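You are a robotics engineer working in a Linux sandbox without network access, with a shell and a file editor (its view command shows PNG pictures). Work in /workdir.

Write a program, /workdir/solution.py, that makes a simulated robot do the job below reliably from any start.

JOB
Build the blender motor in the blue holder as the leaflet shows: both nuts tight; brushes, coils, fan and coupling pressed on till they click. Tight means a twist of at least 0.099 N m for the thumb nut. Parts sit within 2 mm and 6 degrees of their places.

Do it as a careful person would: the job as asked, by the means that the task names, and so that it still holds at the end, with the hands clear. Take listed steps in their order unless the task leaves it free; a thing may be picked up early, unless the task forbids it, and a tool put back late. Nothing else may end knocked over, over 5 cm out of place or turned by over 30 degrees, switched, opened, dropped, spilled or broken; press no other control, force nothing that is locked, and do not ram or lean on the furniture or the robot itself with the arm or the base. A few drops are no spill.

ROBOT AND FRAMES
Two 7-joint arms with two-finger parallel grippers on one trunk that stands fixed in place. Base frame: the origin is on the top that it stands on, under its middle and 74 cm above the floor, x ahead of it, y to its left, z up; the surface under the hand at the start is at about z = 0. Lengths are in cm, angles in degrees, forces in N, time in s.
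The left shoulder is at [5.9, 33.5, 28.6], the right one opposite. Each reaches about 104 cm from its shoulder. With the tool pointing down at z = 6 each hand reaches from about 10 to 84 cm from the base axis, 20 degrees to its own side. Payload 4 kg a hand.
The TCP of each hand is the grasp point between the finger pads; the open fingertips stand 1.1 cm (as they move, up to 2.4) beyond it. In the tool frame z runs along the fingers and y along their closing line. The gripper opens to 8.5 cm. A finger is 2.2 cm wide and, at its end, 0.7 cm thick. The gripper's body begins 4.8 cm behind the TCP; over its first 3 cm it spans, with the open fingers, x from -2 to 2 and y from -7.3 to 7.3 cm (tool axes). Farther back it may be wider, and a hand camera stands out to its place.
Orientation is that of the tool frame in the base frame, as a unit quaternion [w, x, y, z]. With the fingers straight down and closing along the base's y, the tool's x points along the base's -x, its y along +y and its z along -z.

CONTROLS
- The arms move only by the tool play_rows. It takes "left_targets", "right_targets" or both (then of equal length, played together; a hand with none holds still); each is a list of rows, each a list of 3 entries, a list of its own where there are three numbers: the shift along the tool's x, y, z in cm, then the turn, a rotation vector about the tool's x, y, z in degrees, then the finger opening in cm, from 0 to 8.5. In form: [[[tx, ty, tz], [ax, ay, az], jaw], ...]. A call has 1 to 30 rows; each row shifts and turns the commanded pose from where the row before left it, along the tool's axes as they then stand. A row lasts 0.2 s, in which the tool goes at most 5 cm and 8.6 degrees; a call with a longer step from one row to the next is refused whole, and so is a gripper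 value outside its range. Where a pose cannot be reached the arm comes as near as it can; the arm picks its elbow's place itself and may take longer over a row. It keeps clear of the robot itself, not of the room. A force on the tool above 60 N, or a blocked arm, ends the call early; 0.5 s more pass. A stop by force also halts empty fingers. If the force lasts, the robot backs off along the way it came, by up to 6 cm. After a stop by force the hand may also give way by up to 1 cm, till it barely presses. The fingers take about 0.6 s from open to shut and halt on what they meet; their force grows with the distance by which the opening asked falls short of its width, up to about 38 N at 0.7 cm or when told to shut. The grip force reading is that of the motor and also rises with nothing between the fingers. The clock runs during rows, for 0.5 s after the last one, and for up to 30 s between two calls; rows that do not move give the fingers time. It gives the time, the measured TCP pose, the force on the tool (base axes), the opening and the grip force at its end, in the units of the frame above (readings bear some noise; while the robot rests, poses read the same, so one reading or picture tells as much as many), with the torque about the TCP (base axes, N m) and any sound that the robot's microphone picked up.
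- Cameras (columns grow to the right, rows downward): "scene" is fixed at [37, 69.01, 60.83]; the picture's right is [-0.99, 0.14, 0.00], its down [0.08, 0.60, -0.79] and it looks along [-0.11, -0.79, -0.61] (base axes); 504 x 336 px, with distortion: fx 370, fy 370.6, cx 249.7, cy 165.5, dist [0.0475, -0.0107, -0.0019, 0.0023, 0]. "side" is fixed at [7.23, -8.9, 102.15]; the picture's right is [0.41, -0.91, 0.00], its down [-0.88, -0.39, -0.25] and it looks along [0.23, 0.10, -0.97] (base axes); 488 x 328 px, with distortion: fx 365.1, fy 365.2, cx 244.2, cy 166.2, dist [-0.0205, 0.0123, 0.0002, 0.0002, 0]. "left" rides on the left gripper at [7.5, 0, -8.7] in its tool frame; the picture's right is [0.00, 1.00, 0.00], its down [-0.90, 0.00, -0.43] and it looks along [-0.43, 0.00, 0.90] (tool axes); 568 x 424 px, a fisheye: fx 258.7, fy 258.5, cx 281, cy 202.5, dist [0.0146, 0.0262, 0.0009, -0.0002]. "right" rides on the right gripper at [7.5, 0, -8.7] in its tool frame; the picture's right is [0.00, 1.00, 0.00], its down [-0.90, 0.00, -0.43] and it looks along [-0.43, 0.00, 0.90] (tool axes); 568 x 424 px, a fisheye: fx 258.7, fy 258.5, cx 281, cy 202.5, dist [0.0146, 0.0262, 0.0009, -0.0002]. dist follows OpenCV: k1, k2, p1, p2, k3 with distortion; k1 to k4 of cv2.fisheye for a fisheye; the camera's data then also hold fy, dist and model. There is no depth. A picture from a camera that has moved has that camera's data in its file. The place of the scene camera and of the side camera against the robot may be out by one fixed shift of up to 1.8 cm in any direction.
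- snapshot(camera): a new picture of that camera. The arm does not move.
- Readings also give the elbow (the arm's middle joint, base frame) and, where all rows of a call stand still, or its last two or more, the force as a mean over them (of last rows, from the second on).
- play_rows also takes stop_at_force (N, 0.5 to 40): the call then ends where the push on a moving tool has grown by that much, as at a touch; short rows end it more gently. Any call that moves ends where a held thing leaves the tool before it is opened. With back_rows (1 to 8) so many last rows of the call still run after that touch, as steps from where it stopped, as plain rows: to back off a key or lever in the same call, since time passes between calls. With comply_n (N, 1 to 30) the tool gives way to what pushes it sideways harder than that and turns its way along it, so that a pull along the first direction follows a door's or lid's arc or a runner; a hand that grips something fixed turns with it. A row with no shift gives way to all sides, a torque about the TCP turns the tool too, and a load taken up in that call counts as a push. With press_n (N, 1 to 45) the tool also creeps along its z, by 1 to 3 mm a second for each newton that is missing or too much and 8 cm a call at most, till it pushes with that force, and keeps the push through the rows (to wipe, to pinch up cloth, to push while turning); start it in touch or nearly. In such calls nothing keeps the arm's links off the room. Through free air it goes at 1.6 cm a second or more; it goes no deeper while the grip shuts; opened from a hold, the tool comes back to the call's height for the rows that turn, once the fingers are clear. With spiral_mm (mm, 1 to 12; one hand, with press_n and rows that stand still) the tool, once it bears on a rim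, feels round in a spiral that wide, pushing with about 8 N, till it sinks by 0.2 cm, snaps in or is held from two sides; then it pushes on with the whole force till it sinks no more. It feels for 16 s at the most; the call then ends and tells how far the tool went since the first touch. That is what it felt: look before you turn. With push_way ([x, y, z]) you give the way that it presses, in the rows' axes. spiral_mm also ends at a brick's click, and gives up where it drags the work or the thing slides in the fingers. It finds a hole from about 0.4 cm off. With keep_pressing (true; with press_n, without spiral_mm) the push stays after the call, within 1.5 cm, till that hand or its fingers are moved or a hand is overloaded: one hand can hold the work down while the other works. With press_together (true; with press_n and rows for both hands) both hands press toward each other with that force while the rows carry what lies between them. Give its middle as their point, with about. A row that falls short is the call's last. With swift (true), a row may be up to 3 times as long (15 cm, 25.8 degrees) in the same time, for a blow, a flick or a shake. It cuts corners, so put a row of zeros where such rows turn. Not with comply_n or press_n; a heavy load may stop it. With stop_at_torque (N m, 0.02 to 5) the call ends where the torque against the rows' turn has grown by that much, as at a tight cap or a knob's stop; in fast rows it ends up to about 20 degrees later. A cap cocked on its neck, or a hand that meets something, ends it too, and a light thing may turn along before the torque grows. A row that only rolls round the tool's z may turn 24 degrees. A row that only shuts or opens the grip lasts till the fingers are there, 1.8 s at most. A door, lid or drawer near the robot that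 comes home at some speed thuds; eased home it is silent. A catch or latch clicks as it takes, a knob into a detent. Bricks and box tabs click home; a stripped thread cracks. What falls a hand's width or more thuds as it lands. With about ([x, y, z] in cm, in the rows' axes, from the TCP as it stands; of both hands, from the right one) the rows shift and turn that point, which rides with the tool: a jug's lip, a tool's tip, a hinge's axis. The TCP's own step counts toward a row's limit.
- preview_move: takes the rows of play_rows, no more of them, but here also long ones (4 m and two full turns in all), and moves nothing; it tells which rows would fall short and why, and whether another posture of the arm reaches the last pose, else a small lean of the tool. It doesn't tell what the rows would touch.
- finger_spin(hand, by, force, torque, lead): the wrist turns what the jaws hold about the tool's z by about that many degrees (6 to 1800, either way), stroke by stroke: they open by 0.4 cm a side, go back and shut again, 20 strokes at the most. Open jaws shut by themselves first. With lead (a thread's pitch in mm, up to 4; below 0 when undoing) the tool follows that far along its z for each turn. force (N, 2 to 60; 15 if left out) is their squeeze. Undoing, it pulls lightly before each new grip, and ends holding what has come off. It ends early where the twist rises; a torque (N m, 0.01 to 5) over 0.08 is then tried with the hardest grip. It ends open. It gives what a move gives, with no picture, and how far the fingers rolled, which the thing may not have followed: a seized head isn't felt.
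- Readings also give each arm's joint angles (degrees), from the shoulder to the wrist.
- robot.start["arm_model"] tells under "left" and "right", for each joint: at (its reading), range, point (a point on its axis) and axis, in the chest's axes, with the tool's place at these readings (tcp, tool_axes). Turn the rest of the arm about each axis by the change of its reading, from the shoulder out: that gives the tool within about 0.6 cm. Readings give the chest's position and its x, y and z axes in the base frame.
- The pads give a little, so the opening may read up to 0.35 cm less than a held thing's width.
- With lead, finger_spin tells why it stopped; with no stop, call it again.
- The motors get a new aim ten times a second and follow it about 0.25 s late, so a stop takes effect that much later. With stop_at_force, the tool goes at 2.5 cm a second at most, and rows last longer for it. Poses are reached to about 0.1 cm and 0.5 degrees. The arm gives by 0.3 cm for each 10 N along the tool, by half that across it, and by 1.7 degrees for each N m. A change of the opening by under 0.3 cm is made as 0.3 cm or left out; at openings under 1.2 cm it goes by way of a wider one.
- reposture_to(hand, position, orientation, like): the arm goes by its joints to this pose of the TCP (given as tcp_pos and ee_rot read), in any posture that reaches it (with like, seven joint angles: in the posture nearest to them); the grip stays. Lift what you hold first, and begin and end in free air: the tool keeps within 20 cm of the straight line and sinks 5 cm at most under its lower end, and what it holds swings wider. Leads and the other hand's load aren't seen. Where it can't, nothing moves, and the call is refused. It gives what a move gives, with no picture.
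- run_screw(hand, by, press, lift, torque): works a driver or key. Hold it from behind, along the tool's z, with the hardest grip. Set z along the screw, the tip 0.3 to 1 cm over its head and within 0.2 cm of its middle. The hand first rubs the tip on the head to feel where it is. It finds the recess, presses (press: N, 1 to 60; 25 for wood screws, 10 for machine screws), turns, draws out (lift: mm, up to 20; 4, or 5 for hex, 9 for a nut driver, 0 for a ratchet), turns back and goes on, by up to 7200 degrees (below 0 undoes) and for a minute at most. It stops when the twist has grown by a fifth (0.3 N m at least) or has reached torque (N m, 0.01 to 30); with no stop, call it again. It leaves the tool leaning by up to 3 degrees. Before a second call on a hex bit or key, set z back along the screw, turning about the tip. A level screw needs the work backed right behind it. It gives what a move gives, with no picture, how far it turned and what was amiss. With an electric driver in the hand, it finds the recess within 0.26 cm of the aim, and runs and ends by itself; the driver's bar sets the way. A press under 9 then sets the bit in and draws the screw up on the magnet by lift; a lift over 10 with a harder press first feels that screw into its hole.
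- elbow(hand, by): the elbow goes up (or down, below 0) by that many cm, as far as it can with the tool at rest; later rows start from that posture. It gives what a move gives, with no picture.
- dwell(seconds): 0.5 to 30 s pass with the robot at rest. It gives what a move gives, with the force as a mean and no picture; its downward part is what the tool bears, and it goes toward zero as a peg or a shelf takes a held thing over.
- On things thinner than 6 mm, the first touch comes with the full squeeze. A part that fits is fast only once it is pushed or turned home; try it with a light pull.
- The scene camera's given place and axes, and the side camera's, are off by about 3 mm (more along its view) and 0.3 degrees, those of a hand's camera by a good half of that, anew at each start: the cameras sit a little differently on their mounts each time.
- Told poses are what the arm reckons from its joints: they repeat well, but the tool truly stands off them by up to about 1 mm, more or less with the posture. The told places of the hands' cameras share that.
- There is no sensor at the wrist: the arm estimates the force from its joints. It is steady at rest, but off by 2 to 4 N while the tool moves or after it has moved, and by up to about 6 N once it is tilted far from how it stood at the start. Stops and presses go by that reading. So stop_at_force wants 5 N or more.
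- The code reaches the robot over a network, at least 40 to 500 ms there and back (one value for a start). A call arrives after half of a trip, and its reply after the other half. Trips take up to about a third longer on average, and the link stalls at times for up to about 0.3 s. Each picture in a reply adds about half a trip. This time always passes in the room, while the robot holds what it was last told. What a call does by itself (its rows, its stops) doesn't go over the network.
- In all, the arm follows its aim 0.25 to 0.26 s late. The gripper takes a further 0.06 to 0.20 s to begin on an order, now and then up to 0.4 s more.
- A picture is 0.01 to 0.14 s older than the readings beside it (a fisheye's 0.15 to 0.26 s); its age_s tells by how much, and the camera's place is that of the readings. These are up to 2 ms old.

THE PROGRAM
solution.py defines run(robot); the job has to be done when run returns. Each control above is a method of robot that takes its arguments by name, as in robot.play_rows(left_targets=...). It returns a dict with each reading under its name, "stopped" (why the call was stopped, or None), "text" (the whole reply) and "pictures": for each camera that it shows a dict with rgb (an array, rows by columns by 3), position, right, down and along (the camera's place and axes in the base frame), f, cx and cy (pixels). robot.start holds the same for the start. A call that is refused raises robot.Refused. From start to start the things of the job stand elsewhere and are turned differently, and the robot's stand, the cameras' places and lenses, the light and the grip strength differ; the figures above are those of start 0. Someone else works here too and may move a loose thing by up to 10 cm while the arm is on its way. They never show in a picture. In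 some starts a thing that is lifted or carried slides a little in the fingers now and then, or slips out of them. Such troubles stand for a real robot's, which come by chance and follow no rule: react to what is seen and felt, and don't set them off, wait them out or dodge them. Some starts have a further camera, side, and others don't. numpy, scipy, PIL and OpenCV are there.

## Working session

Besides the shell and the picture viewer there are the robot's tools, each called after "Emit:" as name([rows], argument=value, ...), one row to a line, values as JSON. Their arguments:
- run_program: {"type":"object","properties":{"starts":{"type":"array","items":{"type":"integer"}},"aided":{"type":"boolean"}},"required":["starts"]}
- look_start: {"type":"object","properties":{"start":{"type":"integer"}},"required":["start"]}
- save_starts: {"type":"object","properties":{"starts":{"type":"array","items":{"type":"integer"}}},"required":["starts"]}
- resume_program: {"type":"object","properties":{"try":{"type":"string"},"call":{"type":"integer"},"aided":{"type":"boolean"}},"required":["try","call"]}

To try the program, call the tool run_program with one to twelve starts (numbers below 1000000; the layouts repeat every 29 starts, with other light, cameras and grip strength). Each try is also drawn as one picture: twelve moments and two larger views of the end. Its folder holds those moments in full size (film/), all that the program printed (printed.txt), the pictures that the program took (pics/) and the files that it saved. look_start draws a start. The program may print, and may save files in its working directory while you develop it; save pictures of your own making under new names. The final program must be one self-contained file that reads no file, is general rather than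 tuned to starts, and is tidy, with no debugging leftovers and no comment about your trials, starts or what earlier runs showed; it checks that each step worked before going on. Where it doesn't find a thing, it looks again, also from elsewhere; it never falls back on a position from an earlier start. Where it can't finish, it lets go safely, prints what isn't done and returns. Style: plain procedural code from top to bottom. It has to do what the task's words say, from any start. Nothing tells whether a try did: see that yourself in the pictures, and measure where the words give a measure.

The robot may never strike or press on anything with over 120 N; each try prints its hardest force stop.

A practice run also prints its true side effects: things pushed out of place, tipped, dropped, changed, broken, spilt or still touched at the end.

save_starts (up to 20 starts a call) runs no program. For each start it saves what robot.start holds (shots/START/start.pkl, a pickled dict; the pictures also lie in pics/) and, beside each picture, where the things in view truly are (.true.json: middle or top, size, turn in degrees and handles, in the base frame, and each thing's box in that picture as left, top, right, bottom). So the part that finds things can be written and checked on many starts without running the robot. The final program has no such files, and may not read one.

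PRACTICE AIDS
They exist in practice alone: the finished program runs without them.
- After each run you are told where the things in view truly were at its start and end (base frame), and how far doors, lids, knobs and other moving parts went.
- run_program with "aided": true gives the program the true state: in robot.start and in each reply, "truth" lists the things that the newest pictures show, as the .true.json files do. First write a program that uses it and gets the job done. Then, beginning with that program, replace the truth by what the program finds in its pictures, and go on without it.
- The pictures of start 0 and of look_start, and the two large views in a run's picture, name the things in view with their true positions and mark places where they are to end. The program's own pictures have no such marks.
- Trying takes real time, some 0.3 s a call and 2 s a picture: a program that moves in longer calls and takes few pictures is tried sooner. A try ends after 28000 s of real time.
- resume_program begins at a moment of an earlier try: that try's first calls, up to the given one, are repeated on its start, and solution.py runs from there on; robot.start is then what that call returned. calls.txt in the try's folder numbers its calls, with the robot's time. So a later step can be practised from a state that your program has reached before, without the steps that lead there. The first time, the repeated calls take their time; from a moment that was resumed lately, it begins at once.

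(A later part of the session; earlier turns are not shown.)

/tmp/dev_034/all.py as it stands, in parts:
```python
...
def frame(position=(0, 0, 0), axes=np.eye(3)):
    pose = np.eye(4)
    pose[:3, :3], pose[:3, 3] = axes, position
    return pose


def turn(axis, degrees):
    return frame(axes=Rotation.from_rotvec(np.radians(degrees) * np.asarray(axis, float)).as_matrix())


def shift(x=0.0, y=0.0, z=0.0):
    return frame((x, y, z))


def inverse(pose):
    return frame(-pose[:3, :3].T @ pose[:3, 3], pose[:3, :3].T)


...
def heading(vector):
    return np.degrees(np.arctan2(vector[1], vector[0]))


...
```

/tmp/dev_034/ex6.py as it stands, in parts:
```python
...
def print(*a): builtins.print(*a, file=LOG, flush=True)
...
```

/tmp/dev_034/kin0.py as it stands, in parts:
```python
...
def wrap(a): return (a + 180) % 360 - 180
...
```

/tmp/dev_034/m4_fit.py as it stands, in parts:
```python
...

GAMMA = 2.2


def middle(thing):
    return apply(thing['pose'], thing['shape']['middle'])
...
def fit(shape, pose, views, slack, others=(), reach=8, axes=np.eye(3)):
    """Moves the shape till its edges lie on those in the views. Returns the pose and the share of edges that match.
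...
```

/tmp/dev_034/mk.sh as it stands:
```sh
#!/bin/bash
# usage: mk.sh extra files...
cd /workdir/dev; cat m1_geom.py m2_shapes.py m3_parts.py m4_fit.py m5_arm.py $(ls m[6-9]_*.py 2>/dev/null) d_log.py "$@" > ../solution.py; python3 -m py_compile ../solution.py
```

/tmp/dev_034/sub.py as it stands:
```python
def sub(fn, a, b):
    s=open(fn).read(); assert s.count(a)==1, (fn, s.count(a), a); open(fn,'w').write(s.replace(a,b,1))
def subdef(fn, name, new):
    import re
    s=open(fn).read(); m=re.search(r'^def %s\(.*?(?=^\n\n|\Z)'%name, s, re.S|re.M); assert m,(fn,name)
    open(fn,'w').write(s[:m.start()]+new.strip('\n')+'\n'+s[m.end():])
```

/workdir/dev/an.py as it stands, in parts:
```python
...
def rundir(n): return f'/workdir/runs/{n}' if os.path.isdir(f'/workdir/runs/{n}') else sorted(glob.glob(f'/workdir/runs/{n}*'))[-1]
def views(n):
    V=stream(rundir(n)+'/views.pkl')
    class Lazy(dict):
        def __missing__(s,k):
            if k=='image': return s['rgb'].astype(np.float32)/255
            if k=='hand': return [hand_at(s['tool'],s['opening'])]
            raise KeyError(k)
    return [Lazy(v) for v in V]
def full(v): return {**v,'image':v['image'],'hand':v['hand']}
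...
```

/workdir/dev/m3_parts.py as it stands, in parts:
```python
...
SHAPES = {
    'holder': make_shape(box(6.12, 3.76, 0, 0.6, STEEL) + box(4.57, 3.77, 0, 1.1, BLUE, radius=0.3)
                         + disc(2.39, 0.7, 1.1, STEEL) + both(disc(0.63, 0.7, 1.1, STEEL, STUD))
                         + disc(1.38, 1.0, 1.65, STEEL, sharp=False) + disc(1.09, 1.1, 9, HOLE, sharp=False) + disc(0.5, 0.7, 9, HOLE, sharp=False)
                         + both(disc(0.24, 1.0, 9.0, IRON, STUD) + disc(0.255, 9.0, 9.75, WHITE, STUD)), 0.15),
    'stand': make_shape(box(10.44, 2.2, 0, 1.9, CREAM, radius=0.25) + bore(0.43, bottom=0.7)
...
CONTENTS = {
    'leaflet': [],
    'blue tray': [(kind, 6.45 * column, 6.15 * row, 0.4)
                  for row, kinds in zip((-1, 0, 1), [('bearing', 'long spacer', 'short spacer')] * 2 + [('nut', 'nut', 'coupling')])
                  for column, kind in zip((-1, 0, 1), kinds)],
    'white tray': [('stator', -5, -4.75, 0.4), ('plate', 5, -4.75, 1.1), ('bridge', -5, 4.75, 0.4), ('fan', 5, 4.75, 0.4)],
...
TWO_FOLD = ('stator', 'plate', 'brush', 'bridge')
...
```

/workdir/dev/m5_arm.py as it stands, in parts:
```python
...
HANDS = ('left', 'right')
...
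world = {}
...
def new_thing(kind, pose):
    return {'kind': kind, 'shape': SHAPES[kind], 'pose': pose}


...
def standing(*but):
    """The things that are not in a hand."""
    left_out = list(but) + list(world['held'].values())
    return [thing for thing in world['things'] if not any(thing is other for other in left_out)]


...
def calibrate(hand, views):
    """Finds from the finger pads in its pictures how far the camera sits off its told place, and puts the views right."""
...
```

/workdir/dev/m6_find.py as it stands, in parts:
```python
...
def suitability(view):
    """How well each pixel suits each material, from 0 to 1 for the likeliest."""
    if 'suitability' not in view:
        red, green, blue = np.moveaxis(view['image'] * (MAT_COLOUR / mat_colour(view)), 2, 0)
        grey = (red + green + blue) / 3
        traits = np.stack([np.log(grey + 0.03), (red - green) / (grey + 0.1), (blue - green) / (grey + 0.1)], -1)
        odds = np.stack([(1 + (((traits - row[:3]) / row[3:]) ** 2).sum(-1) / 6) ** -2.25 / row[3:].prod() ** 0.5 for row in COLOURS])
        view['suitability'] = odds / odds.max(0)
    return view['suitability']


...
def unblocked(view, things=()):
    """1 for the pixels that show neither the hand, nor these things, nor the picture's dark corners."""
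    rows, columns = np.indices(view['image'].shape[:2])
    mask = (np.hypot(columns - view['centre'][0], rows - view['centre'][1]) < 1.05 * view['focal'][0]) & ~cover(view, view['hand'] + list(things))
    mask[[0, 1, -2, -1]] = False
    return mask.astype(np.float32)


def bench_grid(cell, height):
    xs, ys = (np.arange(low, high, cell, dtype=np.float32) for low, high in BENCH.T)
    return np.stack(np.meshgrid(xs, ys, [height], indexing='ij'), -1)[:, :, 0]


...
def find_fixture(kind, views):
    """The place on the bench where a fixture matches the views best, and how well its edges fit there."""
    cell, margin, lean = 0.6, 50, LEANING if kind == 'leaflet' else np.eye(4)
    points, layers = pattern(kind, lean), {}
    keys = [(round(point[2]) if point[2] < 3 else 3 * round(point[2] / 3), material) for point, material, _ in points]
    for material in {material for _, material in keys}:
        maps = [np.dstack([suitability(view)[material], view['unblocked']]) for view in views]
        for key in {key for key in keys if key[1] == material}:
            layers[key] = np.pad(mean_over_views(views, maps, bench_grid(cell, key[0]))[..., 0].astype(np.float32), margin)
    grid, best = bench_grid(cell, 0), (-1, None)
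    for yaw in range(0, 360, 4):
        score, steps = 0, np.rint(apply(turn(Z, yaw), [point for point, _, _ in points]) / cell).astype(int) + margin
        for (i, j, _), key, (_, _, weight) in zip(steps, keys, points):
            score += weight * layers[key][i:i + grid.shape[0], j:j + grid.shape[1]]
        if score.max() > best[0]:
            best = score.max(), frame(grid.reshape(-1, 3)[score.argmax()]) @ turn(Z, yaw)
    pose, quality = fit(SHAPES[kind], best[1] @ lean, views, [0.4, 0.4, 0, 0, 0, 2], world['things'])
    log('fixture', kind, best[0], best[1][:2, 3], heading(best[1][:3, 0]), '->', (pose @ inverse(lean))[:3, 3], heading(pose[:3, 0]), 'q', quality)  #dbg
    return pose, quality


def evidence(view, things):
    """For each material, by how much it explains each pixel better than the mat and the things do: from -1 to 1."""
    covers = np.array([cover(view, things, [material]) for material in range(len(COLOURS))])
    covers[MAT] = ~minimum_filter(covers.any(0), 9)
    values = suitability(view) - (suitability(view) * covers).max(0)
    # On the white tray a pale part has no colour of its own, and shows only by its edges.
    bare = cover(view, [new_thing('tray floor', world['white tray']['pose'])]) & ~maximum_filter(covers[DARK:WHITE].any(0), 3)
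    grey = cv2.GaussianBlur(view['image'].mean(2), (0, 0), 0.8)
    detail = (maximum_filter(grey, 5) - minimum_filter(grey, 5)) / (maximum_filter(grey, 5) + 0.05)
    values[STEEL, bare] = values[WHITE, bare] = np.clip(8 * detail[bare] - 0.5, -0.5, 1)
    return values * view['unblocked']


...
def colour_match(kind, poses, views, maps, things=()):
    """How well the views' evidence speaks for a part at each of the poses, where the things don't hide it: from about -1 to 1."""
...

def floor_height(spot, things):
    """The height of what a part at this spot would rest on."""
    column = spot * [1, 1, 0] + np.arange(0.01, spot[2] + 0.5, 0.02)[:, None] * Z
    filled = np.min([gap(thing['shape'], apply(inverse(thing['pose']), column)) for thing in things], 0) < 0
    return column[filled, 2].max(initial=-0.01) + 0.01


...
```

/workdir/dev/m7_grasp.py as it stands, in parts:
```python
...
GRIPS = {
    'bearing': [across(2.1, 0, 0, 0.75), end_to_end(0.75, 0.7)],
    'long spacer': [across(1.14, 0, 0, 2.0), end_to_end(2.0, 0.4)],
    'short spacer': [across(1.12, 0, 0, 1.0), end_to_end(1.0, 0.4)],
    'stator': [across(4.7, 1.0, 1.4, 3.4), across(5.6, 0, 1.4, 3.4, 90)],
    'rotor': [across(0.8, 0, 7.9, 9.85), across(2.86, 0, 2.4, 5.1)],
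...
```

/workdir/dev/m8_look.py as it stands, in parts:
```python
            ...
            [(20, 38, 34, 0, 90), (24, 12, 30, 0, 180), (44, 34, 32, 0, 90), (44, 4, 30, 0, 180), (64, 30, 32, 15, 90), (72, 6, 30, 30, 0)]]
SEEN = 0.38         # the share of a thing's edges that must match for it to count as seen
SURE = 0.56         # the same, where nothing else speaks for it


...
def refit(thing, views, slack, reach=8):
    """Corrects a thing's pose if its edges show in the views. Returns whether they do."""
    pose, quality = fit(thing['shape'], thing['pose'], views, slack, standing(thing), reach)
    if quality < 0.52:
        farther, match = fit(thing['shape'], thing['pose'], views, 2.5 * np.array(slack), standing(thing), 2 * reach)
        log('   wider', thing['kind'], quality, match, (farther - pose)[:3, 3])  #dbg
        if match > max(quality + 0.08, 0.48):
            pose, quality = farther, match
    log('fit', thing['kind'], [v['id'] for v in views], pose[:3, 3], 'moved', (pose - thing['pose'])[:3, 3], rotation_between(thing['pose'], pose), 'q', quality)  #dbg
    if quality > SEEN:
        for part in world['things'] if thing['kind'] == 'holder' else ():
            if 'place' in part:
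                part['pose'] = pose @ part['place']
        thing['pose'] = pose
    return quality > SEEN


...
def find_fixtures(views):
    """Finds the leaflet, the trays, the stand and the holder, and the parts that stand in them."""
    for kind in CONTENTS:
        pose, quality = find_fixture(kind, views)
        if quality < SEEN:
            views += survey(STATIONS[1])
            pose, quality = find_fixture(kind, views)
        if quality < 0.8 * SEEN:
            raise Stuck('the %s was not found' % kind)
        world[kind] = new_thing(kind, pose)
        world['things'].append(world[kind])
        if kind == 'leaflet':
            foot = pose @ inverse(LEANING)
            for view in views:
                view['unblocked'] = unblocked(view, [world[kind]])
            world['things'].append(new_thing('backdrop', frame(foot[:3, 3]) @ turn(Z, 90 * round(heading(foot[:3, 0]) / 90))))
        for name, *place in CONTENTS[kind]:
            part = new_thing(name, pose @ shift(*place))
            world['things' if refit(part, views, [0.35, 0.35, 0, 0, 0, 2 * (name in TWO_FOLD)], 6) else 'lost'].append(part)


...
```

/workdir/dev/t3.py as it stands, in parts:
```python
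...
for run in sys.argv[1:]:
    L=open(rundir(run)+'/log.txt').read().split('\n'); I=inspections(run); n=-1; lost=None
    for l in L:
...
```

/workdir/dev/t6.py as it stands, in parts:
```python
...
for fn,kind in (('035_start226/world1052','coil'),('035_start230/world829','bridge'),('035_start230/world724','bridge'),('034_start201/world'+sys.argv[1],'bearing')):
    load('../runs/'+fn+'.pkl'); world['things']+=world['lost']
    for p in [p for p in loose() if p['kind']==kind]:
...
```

View /tmp/v.png

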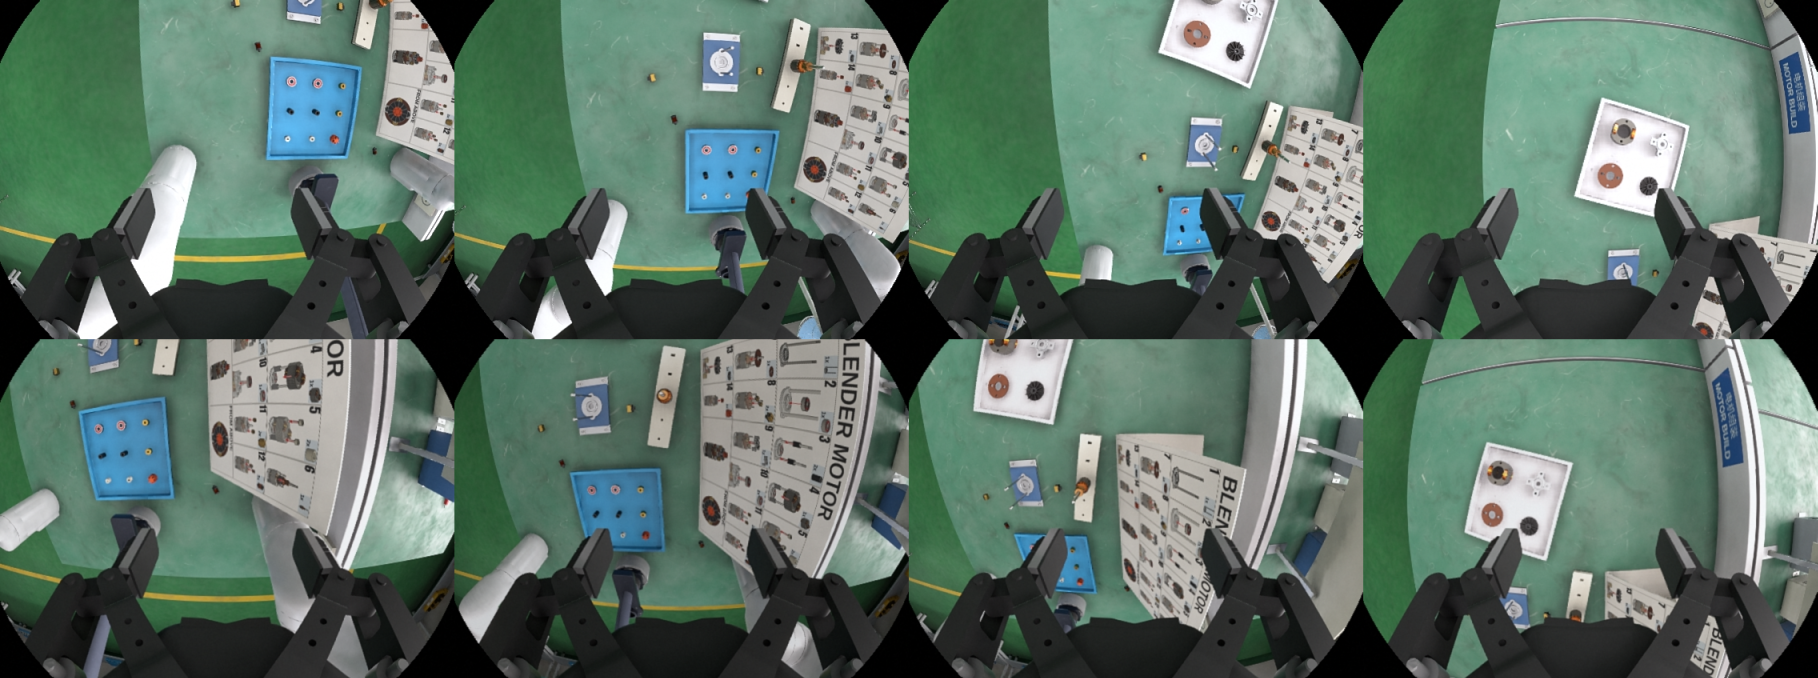

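```bash
cd /workdir/dev; grep -H -E "^fixture leaflet" ../runs/03[345]_start*/log.txt | sed 's/..\/runs\///; s/\/log.txt//' | awk -F'[_:]' '{s=$2; sub("start","",s); print s%29, $0}' | sort -n | cut -c1-150
```

```text
0 034_start203:fixture leaflet 1.552 [51.6  3.4] -96.0 -> [51.85  3.91 -0.  ] -96.248 q 0.541
1 034_start204:fixture leaflet 1.421 [ 55.8 -22.4] 172.0 -> [ 56.53 -22.69  -0.  ] 170.314 q 0.572
2 033_start176:fixture leaflet 1.411 [ 47.4 -18.2] 176.0 -> [ 46.9  -18.68   0.  ] 176.952 q 0.664
2 034_start205:fixture leaflet 1.401 [ 47.4 -18.2] 176.0 -> [ 46.89 -18.81   0.  ] 176.471 q 0.615
3 034_start206:fixture leaflet 1.391 [54.6 17.2] 12.0 -> [54.22 17.52 -0.  ] 9.509 q 0.707
9 033_start183:fixture leaflet 1.369 [ 48.6 -21.2] -172.0 -> [ 48.1  -21.19   0.  ] -171.126 q 0.637
10 033_start184:fixture leaflet 1.499 [52.2 -0.8] -80.0 -> [52.29 -0.53 -0.  ] -80.787 q 0.632
12 033_start128:fixture leaflet 1.515 [ 49.2 -12.2] -88.0 -> [ 49.21 -11.97  -0.  ] -88.709 q 0.593
13 033_start187:fixture leaflet 1.485 [ 61.2 -12.8] -176.0 -> [ 61.68 -12.87   0.  ] -175.379 q 0.664
13 034_start216:fixture leaflet 1.448 [ 62.4 -12.2] -176.0 -> [ 61.76 -12.56   0.  ] -175.555 q 0.654
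13 035_start245:fixture leaflet 1.44 [ 61.2 -12.8] -176.0 -> [ 61.55 -12.68   0.  ] -175.456 q 0.663
14 033_start188:fixture leaflet 1.371 [ 58.8 -20.6] 172.0 -> [ 59.72 -21.08  -0.  ] 171.016 q 0.624
15 033_start189:fixture leaflet 1.465 [ 48.6 -18.2] 172.0 -> [ 48.75 -18.36  -0.  ] 171.557 q 0.643
16 033_start190:fixture leaflet 1.423 [ 46.8 -22.4] 180.0 -> [ 45.92 -22.61   0.  ] -177.621 q 0.658
17 033_start191:fixture leaflet 1.552 [ 45.6 -13.4] 180.0 -> [ 45.78 -13.42   0.  ] 179.697 q 0.69
18 033_start192:fixture leaflet 1.406 [ 59.4 -17.6] 180.0 -> [ 60.04 -17.67   0.  ] 179.372 q 0.678
19 033_start193:fixture leaflet 1.49 [ 43.8 -12.8] 176.0 -> [ 43.17 -13.18   0.  ] 177.197 q 0.589
19 035_start251:fixture leaflet 1.474 [ 43.8 -12.8] 176.0 -> [ 42.96 -13.19   0.  ] 177.32 q 0.665
20 033_start194:fixture leaflet 1.407 [ 52.8 -17. ] 168.0 -> [ 53.04 -17.21   0.  ] 170.064 q 0.642
21 034_start195:fixture leaflet 1.443 [ 42.6 -21.2] 180.0 -> [ 41.84 -21.2    0.  ] -179.197 q 0.606
21 035_start224:fixture leaflet 1.412 [ 43.2 -21.2] 180.0 -> [ 42.24 -21.16   0.  ] -178.98 q 0.602
21 035_start253:fixture leaflet 1.422 [ 42.6 -21.2] 180.0 -> [ 41.96 -21.08  -0.  ] -179.178 q 0.486
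22 034_start196:fixture leaflet 1.314 [ 36.  -18.2] 180.0 -> [ 35.14 -18.24  -0.  ] -179.129 q 0.651
22 035_start225:fixture leaflet 1.291 [ 36.  -18.2] 180.0 -> [ 35.07 -18.31   0.  ] -179.127 q 0.623
22 035_start254:fixture leaflet 1.292 [ 39.6 -19.4] 160.0 -> [ 39.43 -18.91  -0.  ] 161.142 q 0.186
22 035_start254:fixture leaflet 1.317 [ 36.  -18.2] 180.0 -> [ 34.99 -18.4   -0.  ] -179.139 q 0.37
23 034_start197:fixture leaflet 1.446 [52.2 -8. ] -80.0 -> [51.88 -8.42 -0.  ] -79.495 q 0.636
23 035_start226:fixture leaflet 1.42 [51.6 -8. ] -80.0 -> [51.78 -8.4  -0.  ] -79.514 q 0.686
23 035_start255:fixture leaflet 1.467 [51.6 -8. ] -80.0 -> [51.75 -8.47  0.  ] -79.547 q 0.702
24 034_start198:fixture leaflet 1.42 [ 45.6 -12.2] -104.0 -> [ 45.99 -11.41   0.  ] -105.142 q 0.601
24 035_start227:fixture leaflet 1.408 [ 45.6 -11.6] -104.0 -> [ 45.92 -11.33  -0.  ] -104.89 q 0.725
25 034_start199:fixture leaflet 1.303 [ 46.2 -20. ] 176.0 -> [ 46.1  -20.02   0.  ] 175.105 q 0.655
25 035_start228:fixture leaflet 1.328 [ 46.2 -20. ] 176.0 -> [ 46.1  -19.89   0.  ] 175.207 q 0.572
25 035_start257:fixture leaflet 1.339 [ 46.2 -20. ] 176.0 -> [ 46.02 -19.94   0.  ] 175.324 q 0.644
27 034_start201:fixture leaflet 1.459 [ 41.4 -21.8] 176.0 -> [ 41.6  -22.07  -0.  ] 175.706 q 0.581
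27 035_start230:fixture leaflet 1.445 [ 41.4 -21.8] 176.0 -> [ 41.58 -21.76   0.  ] 175.97 q 0.532
28 034_start202:fixture leaflet 1.532 [ 45.  -13.4] 180.0 -> [ 45.13 -13.11   0.  ] 178.972 q 0.689
```

```bash
cd /workdir/dev; cat > /tmp/ed.py <<'E'
from sub import *
sub('m6_find.py', """        view['suitability'] = odds / odds.max(0)
    return view['suitability']""", """        view['suitability'] = np.rint(255 * odds / odds.max(0)).astype(np.uint8)
    return view['suitability'] / np.float32(255)""")
sub('m6_find.py', """    values = suitability(view) - (suitability(view) * covers).max(0)
""", """    values = suitability(view)
    values -= (values * covers).max(0)
""")
sub('m6_find.py', """    grid, best = bench_grid(cell, 0), (-1, None)
""", """    grid, options = bench_grid(cell, 0), []
""")
sub('m6_find.py', """        if score.max() > best[0]:
            best = score.max(), frame(grid.reshape(-1, 3)[score.argmax()]) @ turn(Z, yaw)
    pose, quality = fit(SHAPES[kind], best[1] @ lean, views, [0.4, 0.4, 0, 0, 0, 2], world['things'])
    log('fixture', kind, best[0], best[1][:2, 3], heading(best[1][:3, 0]), '->', (pose @ inverse(lean))[:3, 3], heading(pose[:3, 0]), 'q', quality)  #dbg
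    return pose, quality
""", """        options.append((score.max(), yaw, frame(grid.reshape(-1, 3)[score.argmax()]) @ turn(Z, yaw) @ lean))
    # The colours tell about where it stands and which way round; the edges decide between the turns near that.
    likeliest = max(options)[1]
    fits = [fit(SHAPES[kind], pose, views, [0.4, 0.4, 0, 0, 0, 2], world['things']) for _, yaw, pose in options if abs(wrap(yaw - likeliest)) < 25]
    pose, quality = max(fits, key=lambda option: option[1])  #dbg
    log('fixture', kind, max(options)[0], likeliest, '->', (pose @ inverse(lean))[:3, 3], heading(pose[:3, 0]), 'q', quality, np.array([q for _, q in fits]))  #dbg
    return max(fits, key=lambda option: option[1])
""")
E
PYTHONPATH=.:$PYTHONPATH python3 /tmp/ed.py
cat > t7.py <<'E'
exec(open('/workdir/dev/an.py').read())
import time
def log(*a):
    if a[0]=='fixture': print('  ',*[round(float(x),3) if isinstance(x,(float,np.floating)) else x for x in a])
np.set_printoptions(precision=2)
for run in sys.argv[1:]:
    V=[full(v) for v in views(run)[:8]]
    world.update(things=[new_thing('trunk',frame())],held=dict.fromkeys(HANDS),lost=[],mount={h:inverse(V[i]['tool'])@V[i]['pose'] for h,i in(('left',0),('right',4))})
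    for v in V: v['unblocked']=unblocked(v)
    calibrate('left',V[:4]); calibrate('right',V[4:])
    print(run); t=time.time()
    survey=lambda s: []
    try: find_fixtures(V)
    except Stuck as e: print('STUCK',e)
    print('   lost',[p['kind'] for p in world['lost']], 'time',round(time.time()-t))
    os.system("grep ^fixture %s/log.txt | cut -c1-120"%rundir(run))
E
python3 t7.py 036_start254 035_start253 035_start230 2>&1 | head -60
```

```text
fixture leaflet 1.281 [ 39.6 -19.4] 160.0 -> [ 39.47 -19.48  -0.  ] 160.29 q 0.173
fixture leaflet 1.32 [ 36.  -18.2] 180.0 -> [ 34.98 -18.38  -0.  ] -179.068 q 0.365
fixture blue tray 2.018 [19.2  1. ] 180.0 -> [18.92  1.36 -0.  ] -179.358 q 0.505
fixture white tray 2.133 [72.6  2.8] 164.0 -> [72.96  3.23 -0.  ] 164.507 q 0.524
fixture stand 1.575 [ 45.6 -11. ] 168.0 -> [ 45.74 -11.15   0.  ] 170.694 q 0.451
fixture holder 1.664 [45.   5.2] 0.0 -> [44.9   5.15 -0.  ] -0.004 q 0.529
fixture leaflet 1.422 [ 42.6 -21.2] 180.0 -> [ 41.96 -21.08  -0.  ] -179.178 q 0.486
fixture blue tray 2.144 [22.8 -5.6] -176.0 -> [22.64 -5.82 -0.  ] -174.827 q 0.662
fixture white tray 1.993 [75.6 -2.6] -176.0 -> [75.39 -2.22 -0.  ] -175.57 q 0.542
fixture stand 1.788 [ 49.2 -10.4] 20.0 -> [ 49.6  -10.23  -0.  ] 18.105 q 0.494
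fixture holder 1.734 [49.8  5.2] 0.0 -> [49.92  5.21 -0.  ] -0.114 q 0.678
fixture leaflet 1.445 [ 41.4 -21.8] 176.0 -> [ 41.58 -21.76   0.  ] 175.97 q 0.532
fixture blue tray 2.11 [23.4 -1.4] -176.0 -> [23.66 -1.25  0.  ] -174.732 q 0.69
fixture white tray 1.959 [74.4 -0.2] 180.0 -> [74.52 -0.91  0.  ] 179.976 q 0.667
fixture stand 1.786 [50.4 -9.2] -4.0 -> [50.77 -9.68  0.  ] -3.023 q 0.53
fixture holder 1.689 [49.8  5.2] 0.0 -> [50.01  5.07  0.  ] -0.02 q 0.624
036_start254
   fixture leaflet 1.281 160 -> [ 34.92 -18.4   -0.  ] -178.986 q 0.527 [0.2  0.21 0.2  0.19 0.19 0.19 0.17 0.23 0.22 0.19 0.24 0.53 0.53]
   fixture blue tray 2.107 180 -> [18.86  1.36 -0.  ] -179.224 q 0.637 [0.2  0.21 0.24 0.26 0.64 0.64 0.64 0.64 0.64 0.38 0.23 0.22 0.2 ]
   fixture white tray 2.049 164 -> [72.97  3.28  0.  ] 164.472 q 0.689 [0.21 0.24 0.25 0.28 0.4  0.69 0.69 0.69 0.69 0.3  0.28 0.25 0.23]
   fixture stand 1.848 168 -> [ 45.77 -10.91  -0.  ] 169.227 q 0.568 [0.18 0.25 0.27 0.27 0.37 0.57 0.57 0.54 0.55 0.31 0.27 0.26 0.22]
   fixture holder 1.687 180 -> [44.89  5.15 -0.  ] 179.763 q 0.632 [0.32 0.36 0.4  0.46 0.63 0.63 0.63 0.63 0.63 0.51 0.41 0.38 0.37]
   lost [] time 12
035_start253
   fixture leaflet 1.422 180 -> [ 41.96 -21.08  -0.  ] -179.178 q 0.486 [0.21 0.21 0.21 0.23 0.31 0.48 0.49 0.49 0.31 0.28 0.27 0.24 0.23]
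   fixture blue tray 2.144 184 -> [22.64 -5.81 -0.  ] -174.822 q 0.662 [0.22 0.22 0.25 0.27 0.64 0.66 0.66 0.66 0.66 0.65 0.25 0.23 0.22]
   fixture white tray 1.993 184 -> [75.39 -2.22 -0.  ] -175.543 q 0.542 [0.22 0.24 0.24 0.29 0.35 0.54 0.54 0.54 0.54 0.31 0.24 0.25 0.24]
   fixture stand 1.788 20 -> [ 49.6  -10.23  -0.  ] 18.068 q 0.495 [0.26 0.29 0.32 0.49 0.49 0.49 0.49 0.36 0.3  0.27 0.22 0.23 0.23]
   fixture holder 1.734 0 -> [49.92  5.22 -0.  ] -0.194 q 0.679 [0.68 0.68 0.68 0.67 0.4  0.37 0.36 0.34 0.35 0.42 0.65 0.67 0.68]
   lost [] time 12
035_start230
   fixture leaflet 1.445 176 -> [ 41.53 -22.09   0.  ] 175.895 q 0.622 [0.2  0.21 0.23 0.28 0.43 0.53 0.53 0.62 0.28 0.29 0.25 0.25 0.25]
   fixture blue tray 2.11 184 -> [23.66 -1.25  0.  ] -174.739 q 0.691 [0.21 0.22 0.25 0.29 0.69 0.69 0.69 0.69 0.69 0.33 0.26 0.23 0.21]
   fixture white tray 1.959 180 -> [74.52 -0.91  0.  ] 179.966 q 0.667 [0.23 0.24 0.27 0.35 0.67 0.67 0.67 0.67 0.67 0.31 0.27 0.25 0.24]
   fixture stand 1.785 356 -> [50.77 -9.66  0.  ] -2.932 q 0.531 [0.53 0.53 0.29 0.26 0.25 0.23 0.23 0.24 0.27 0.31 0.52 0.53 0.53]
   fixture holder 1.689 0 -> [50.01  5.09  0.  ] -0.668 q 0.629 [0.62 0.63 0.62 0.47 0.41 0.36 0.33 0.37 0.38 0.39 0.46 0.63 0.63]
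   lost [] time 13
```

```bash
cd /workdir/dev; cat > t8.py <<'E'
exec(open('/workdir/dev/an.py').read())
import re
for run in sys.argv[1:]:
    V=views(run); L=open(rundir(run)+'/log.txt').read().split('\n')
    for n,l in enumerate(L):
        m=re.match(r'fit (.+?) \[([\d, ]+)\] \[(.+?)\] moved .* q ([\d.]+)',l)
        if not m or m.group(1) not in GRIPS: continue
        kind,ids,pos,q=m.group(1),[int(i) for i in m.group(2).split(',')],np.array(m.group(3).split(),float),float(m.group(4))
        if not 0.3<q<0.56 or len(ids)>3: continue
        T=[new_thing(k,p) for k,p in V[ids[-1]]['things']]
        c=[t for t in T if t['kind']==kind]
        if not c or not any(t['kind']=='white tray' for t in T): continue
        part=min(c,key=lambda t:np.linalg.norm(t['pose'][:3,3]-pos))
        if np.linalg.norm(part['pose'][:3,3]-pos)>1.5: continue
        world.update(things=T,held=dict.fromkeys(HANDS)); world['white tray']=[t for t in T if t['kind']=='white tray'][0]
        part['pose']=frame(pos,part['pose'][:3,:3])
        vs=[full(V[i]) for i in ids]
        for v in vs: v['unblocked']=unblocked(v,[t for t in T if t['kind']=='leaflet'])
        things=standing(part)
        match=colour_match(kind,part['pose'][None],vs,[evidence(v,things) for v in vs],things)[0]
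        print(run,n,kind.replace(' ','_'),ids,pos,'q',q,'match %.2f'%match,flush=True)
E
R=$(ls ../runs | grep -E "^03[345]_"); A=$(echo $R | tr ' ' '\n' | awk 'NR%2==0'); B=$(echo $R | tr ' ' '\n' | awk 'NR%2==1'); (timeout 560 python3 t8.py $A > /tmp/a.txt 2>&1 &) ; timeout 560 python3 t8.py $B > /tmp/b.txt 2>&1; sleep 5; wc -l /tmp/a.txt /tmp/b.txt; cat /tmp/a.txt /tmp/b.txt | awk '$NF<0.0' | sort -k1,1 -k2,2n | head -100
```

```text
  137 /tmp/a.txt
  165 /tmp/b.txt
  302 total
033_start128 1325 bearing [156, 157] [25.07 -9.92  9.25] q 0.533 match -0.06
033_start176 357 coil [38] [34.12  6.16  0.61] q 0.522 match -0.14
033_start176 527 short_spacer [59, 60, 61] [15.93 12.37  0.4 ] q 0.532 match -0.06
033_start183 479 short_spacer [57, 58] [52.2   4.96  5.71] q 0.511 match -0.12
033_start189 305 long_spacer [31, 32, 33] [23.43  6.99  0.4 ] q 0.477 match -0.30
033_start191 1025 brush [121, 122] [50.63 11.09  6.75] q 0.348 match -0.42
033_start191 1621 coil [175, 176] [53.39 21.16  0.61] q 0.406 match -0.05
034_start196 3286 nut [426, 427] [47.24  5.13  9.78] q 0.418 match -0.64
034_start196 3299 nut [428, 429] [47.26  4.96  9.82] q 0.369 match -0.64
034_start196 3459 nut [451, 452] [47.17  5.1   9.78] q 0.371 match -0.63
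034_start196 3836 nut [504, 505] [47.15  5.07  9.82] q 0.372 match -0.66
034_start196 4059 nut [534, 535] [47.13  5.08  9.79] q 0.381 match -0.62
034_start196 4077 nut [536, 537] [47.22  4.95  9.68] q 0.355 match -0.63
034_start196 4298 nut [566, 567] [47.2   5.12  9.48] q 0.4 match -0.68
034_start196 4316 nut [568, 569] [47.29  5.01  9.46] q 0.376 match -0.65
034_start196 4573 nut [602, 603] [47.09  5.14  9.8 ] q 0.315 match -0.68
034_start196 4736 nut [625, 626] [47.07  5.13  9.93] q 0.359 match -0.82
034_start197 273 bearing [26, 27] [25.03  0.31  3.02] q 0.389 match -0.07
034_start197 281 bearing [26, 27, 28] [25.04  0.35  3.02] q 0.381 match -0.08
034_start199 2385 coupling [257, 258] [49.95  4.95 12.43] q 0.336 match -0.71
034_start205 262 bearing [26, 27] [49.97  5.26  2.97] q 0.344 match -0.09
035_start224 833 brush [95, 96] [49.74  6.85  6.43] q 0.496 match -0.34
035_start228 1641 coil [187, 188] [50.13  7.26  8.21] q 0.405 match -0.57
035_start228 1658 coil [189, 190] [50.22  7.17  8.16] q 0.314 match -0.44
035_start228 1706 coil [194, 195] [50.28  7.2   8.21] q 0.307 match -0.44
035_start228 1850 coil [209, 210] [50.3   7.19  8.22] q 0.313 match -0.45
035_start253 308 long_spacer [31, 32, 33] [22.09  0.13  0.4 ] q 0.489 match -0.29
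035_start253 980 brush [114, 115] [49.96  7.11  6.6 ] q 0.479 match -0.23
```

```bash
cd /workdir/dev; cp -r /workdir/dev /tmp/dev_036; cat > /tmp/ed.py <<'E'
from sub import *
sub('m6_find.py', '''def floor_height(spot, things):''', '''def shows(thing, quality, views):
    """Whether a thing whose edges match this well is in the views. If a part's match only fairly, its colours must not speak against it."""
    if thing['kind'] not in GRIPS or not SEEN < quality < SURE:
        return quality > SEEN
    things = [other for other in standing() if other['pose'] is not thing['pose'] and other is not thing.get('self')]
    return colour_match(thing['kind'], thing['pose'][None], views, [evidence(view, things) for view in views], things)[0] > -0.45


def floor_height(spot, things):''')
subdef('m6_find.py', 'shows', '''def shows(thing, pose, quality, views):
    """Whether the views show a thing at a pose where its edges match this well. If that is only fair, a part's colours must not speak against it."""
    if thing['kind'] not in GRIPS or not SEEN < quality < SURE:
        return quality > SEEN
    things = standing(thing)
    match = colour_match(thing['kind'], pose[None], views, [evidence(view, things) for view in views], things)[0]  #dbg
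    log('   colours', thing['kind'], quality, match)  #dbg
    return colour_match(thing['kind'], pose[None], views, [evidence(view, things) for view in views], things)[0] > -0.45
''')
sub('m6_find.py', '''        if quality > SEEN:
            best, part = quality + 0.2''', '''        if shows(guess, pose, quality, views):
            best, part = quality + 0.2''')
sub('m8_look.py', '''    if quality > SEEN:
        for part in world['things'] if thing['kind'] == 'holder' else ():
            if 'place' in part:
                part['pose'] = pose @ part['place']
        thing['pose'] = pose
    return quality > SEEN
''', '''    if not shows(thing, pose, quality, views):
        return False
    thing['pose'] = pose
    for part in world['things'] if thing['kind'] == 'holder' else ():
        if 'place' in part:
            part['pose'] = pose @ part['place']
    return True
''')
sub('m8_look.py', '''        for name, *place in CONTENTS[kind]:
            part = new_thing(name, pose @ shift(*place))
            world['things' if refit(part, views, [0.35, 0.35, 0, 0, 0, 2 * (name in TWO_FOLD)], 6) else 'lost'].append(part)
''', '''    for kind, contents in CONTENTS.items():
        for name, *place in contents:
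            part = new_thing(name, world[kind]['pose'] @ shift(*place))
            world['things' if refit(part, views, [0.35, 0.35, 0, 0, 0, 2 * (name in TWO_FOLD)], 6) else 'lost'].append(part)
''')
sub('m8_look.py', '''SEEN = 0.38         # the share of a thing's edges that must match for it to count as seen
SURE = 0.56         # the same, where nothing else speaks for it
''', '')
sub('m4_fit.py', '''GAMMA = 2.2
''', '''GAMMA = 2.2
SEEN = 0.38         # the share of a thing's edges that must match for it to count as seen
SURE = 0.56         # the same, where nothing else speaks for it
''')
E
PYTHONPATH=.:$PYTHONPATH python3 /tmp/ed.py; grep -n -A9 "^def shows" m6_find.py; python3 t7.py 036_start254 033_start189 2>&1 | grep -v ^fixture | cut -c1-110; ./mk.sh
```

```text
167:def shows(thing, pose, quality, views):
168-    """Whether the views show a thing at a pose where its edges match this well. If that is only fair, a part's colours must not speak against it."""
169-    if thing['kind'] not in GRIPS or not SEEN < quality < SURE:
170-        return quality > SEEN
171-    things = standing(thing)
172-    match = colour_match(thing['kind'], pose[None], views, [evidence(view, things) for view in views], things)[0]  #dbg
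173-    log('   colours', thing['kind'], quality, match)  #dbg
174-    return colour_match(thing['kind'], pose[None], views, [evidence(view, things) for view in views], things)[0] > -0.45
175-
176-
036_start254
   fixture leaflet 1.281 160 -> [ 34.92 -18.4   -0.  ] -178.986 q 0.527 [0.2  0.21 0.2  0.19 0.19 0.19 0.17 0.
   fixture blue tray 2.107 180 -> [18.86  1.36 -0.  ] -179.224 q 0.637 [0.2  0.21 0.24 0.26 0.64 0.64 0.64 0.6
   fixture white tray 2.049 164 -> [72.97  3.28  0.  ] 164.472 q 0.689 [0.21 0.24 0.25 0.28 0.4  0.69 0.69 0.6
   fixture stand 1.848 168 -> [ 45.77 -10.91  -0.  ] 169.227 q 0.568 [0.18 0.25 0.27 0.27 0.37 0.57 0.57 0.54 
   fixture holder 1.687 180 -> [44.89  5.15 -0.  ] 179.763 q 0.632 [0.32 0.36 0.4  0.46 0.63 0.63 0.63 0.63 0.
   lost [] time 13
033_start189
   fixture leaflet 1.465 172 -> [ 48.75 -18.36  -0.  ] 171.557 q 0.643 [0.19 0.23 0.21 0.24 0.64 0.64 0.64 0.6
   fixture blue tray 2.117 172 -> [22.45  0.96 -0.  ] 170.24 q 0.742 [0.22 0.25 0.29 0.32 0.74 0.74 0.74 0.74 
   fixture white tray 2.047 180 -> [75.18  1.54 -0.  ] -179.902 q 0.629 [0.2  0.21 0.22 0.3  0.36 0.63 0.63 0.
   fixture stand 1.784 356 -> [49.54 -3.53 -0.  ] -4.29 q 0.527 [0.52 0.52 0.23 0.23 0.21 0.2  0.22 0.23 0.23 
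   fixture holder 1.732 0 -> [50.06  5.12 -0.  ] -0.029 q 0.671 [0.67 0.67 0.67 0.67 0.4  0.38 0.3  0.32 0.34 
   lost [] time 13
```

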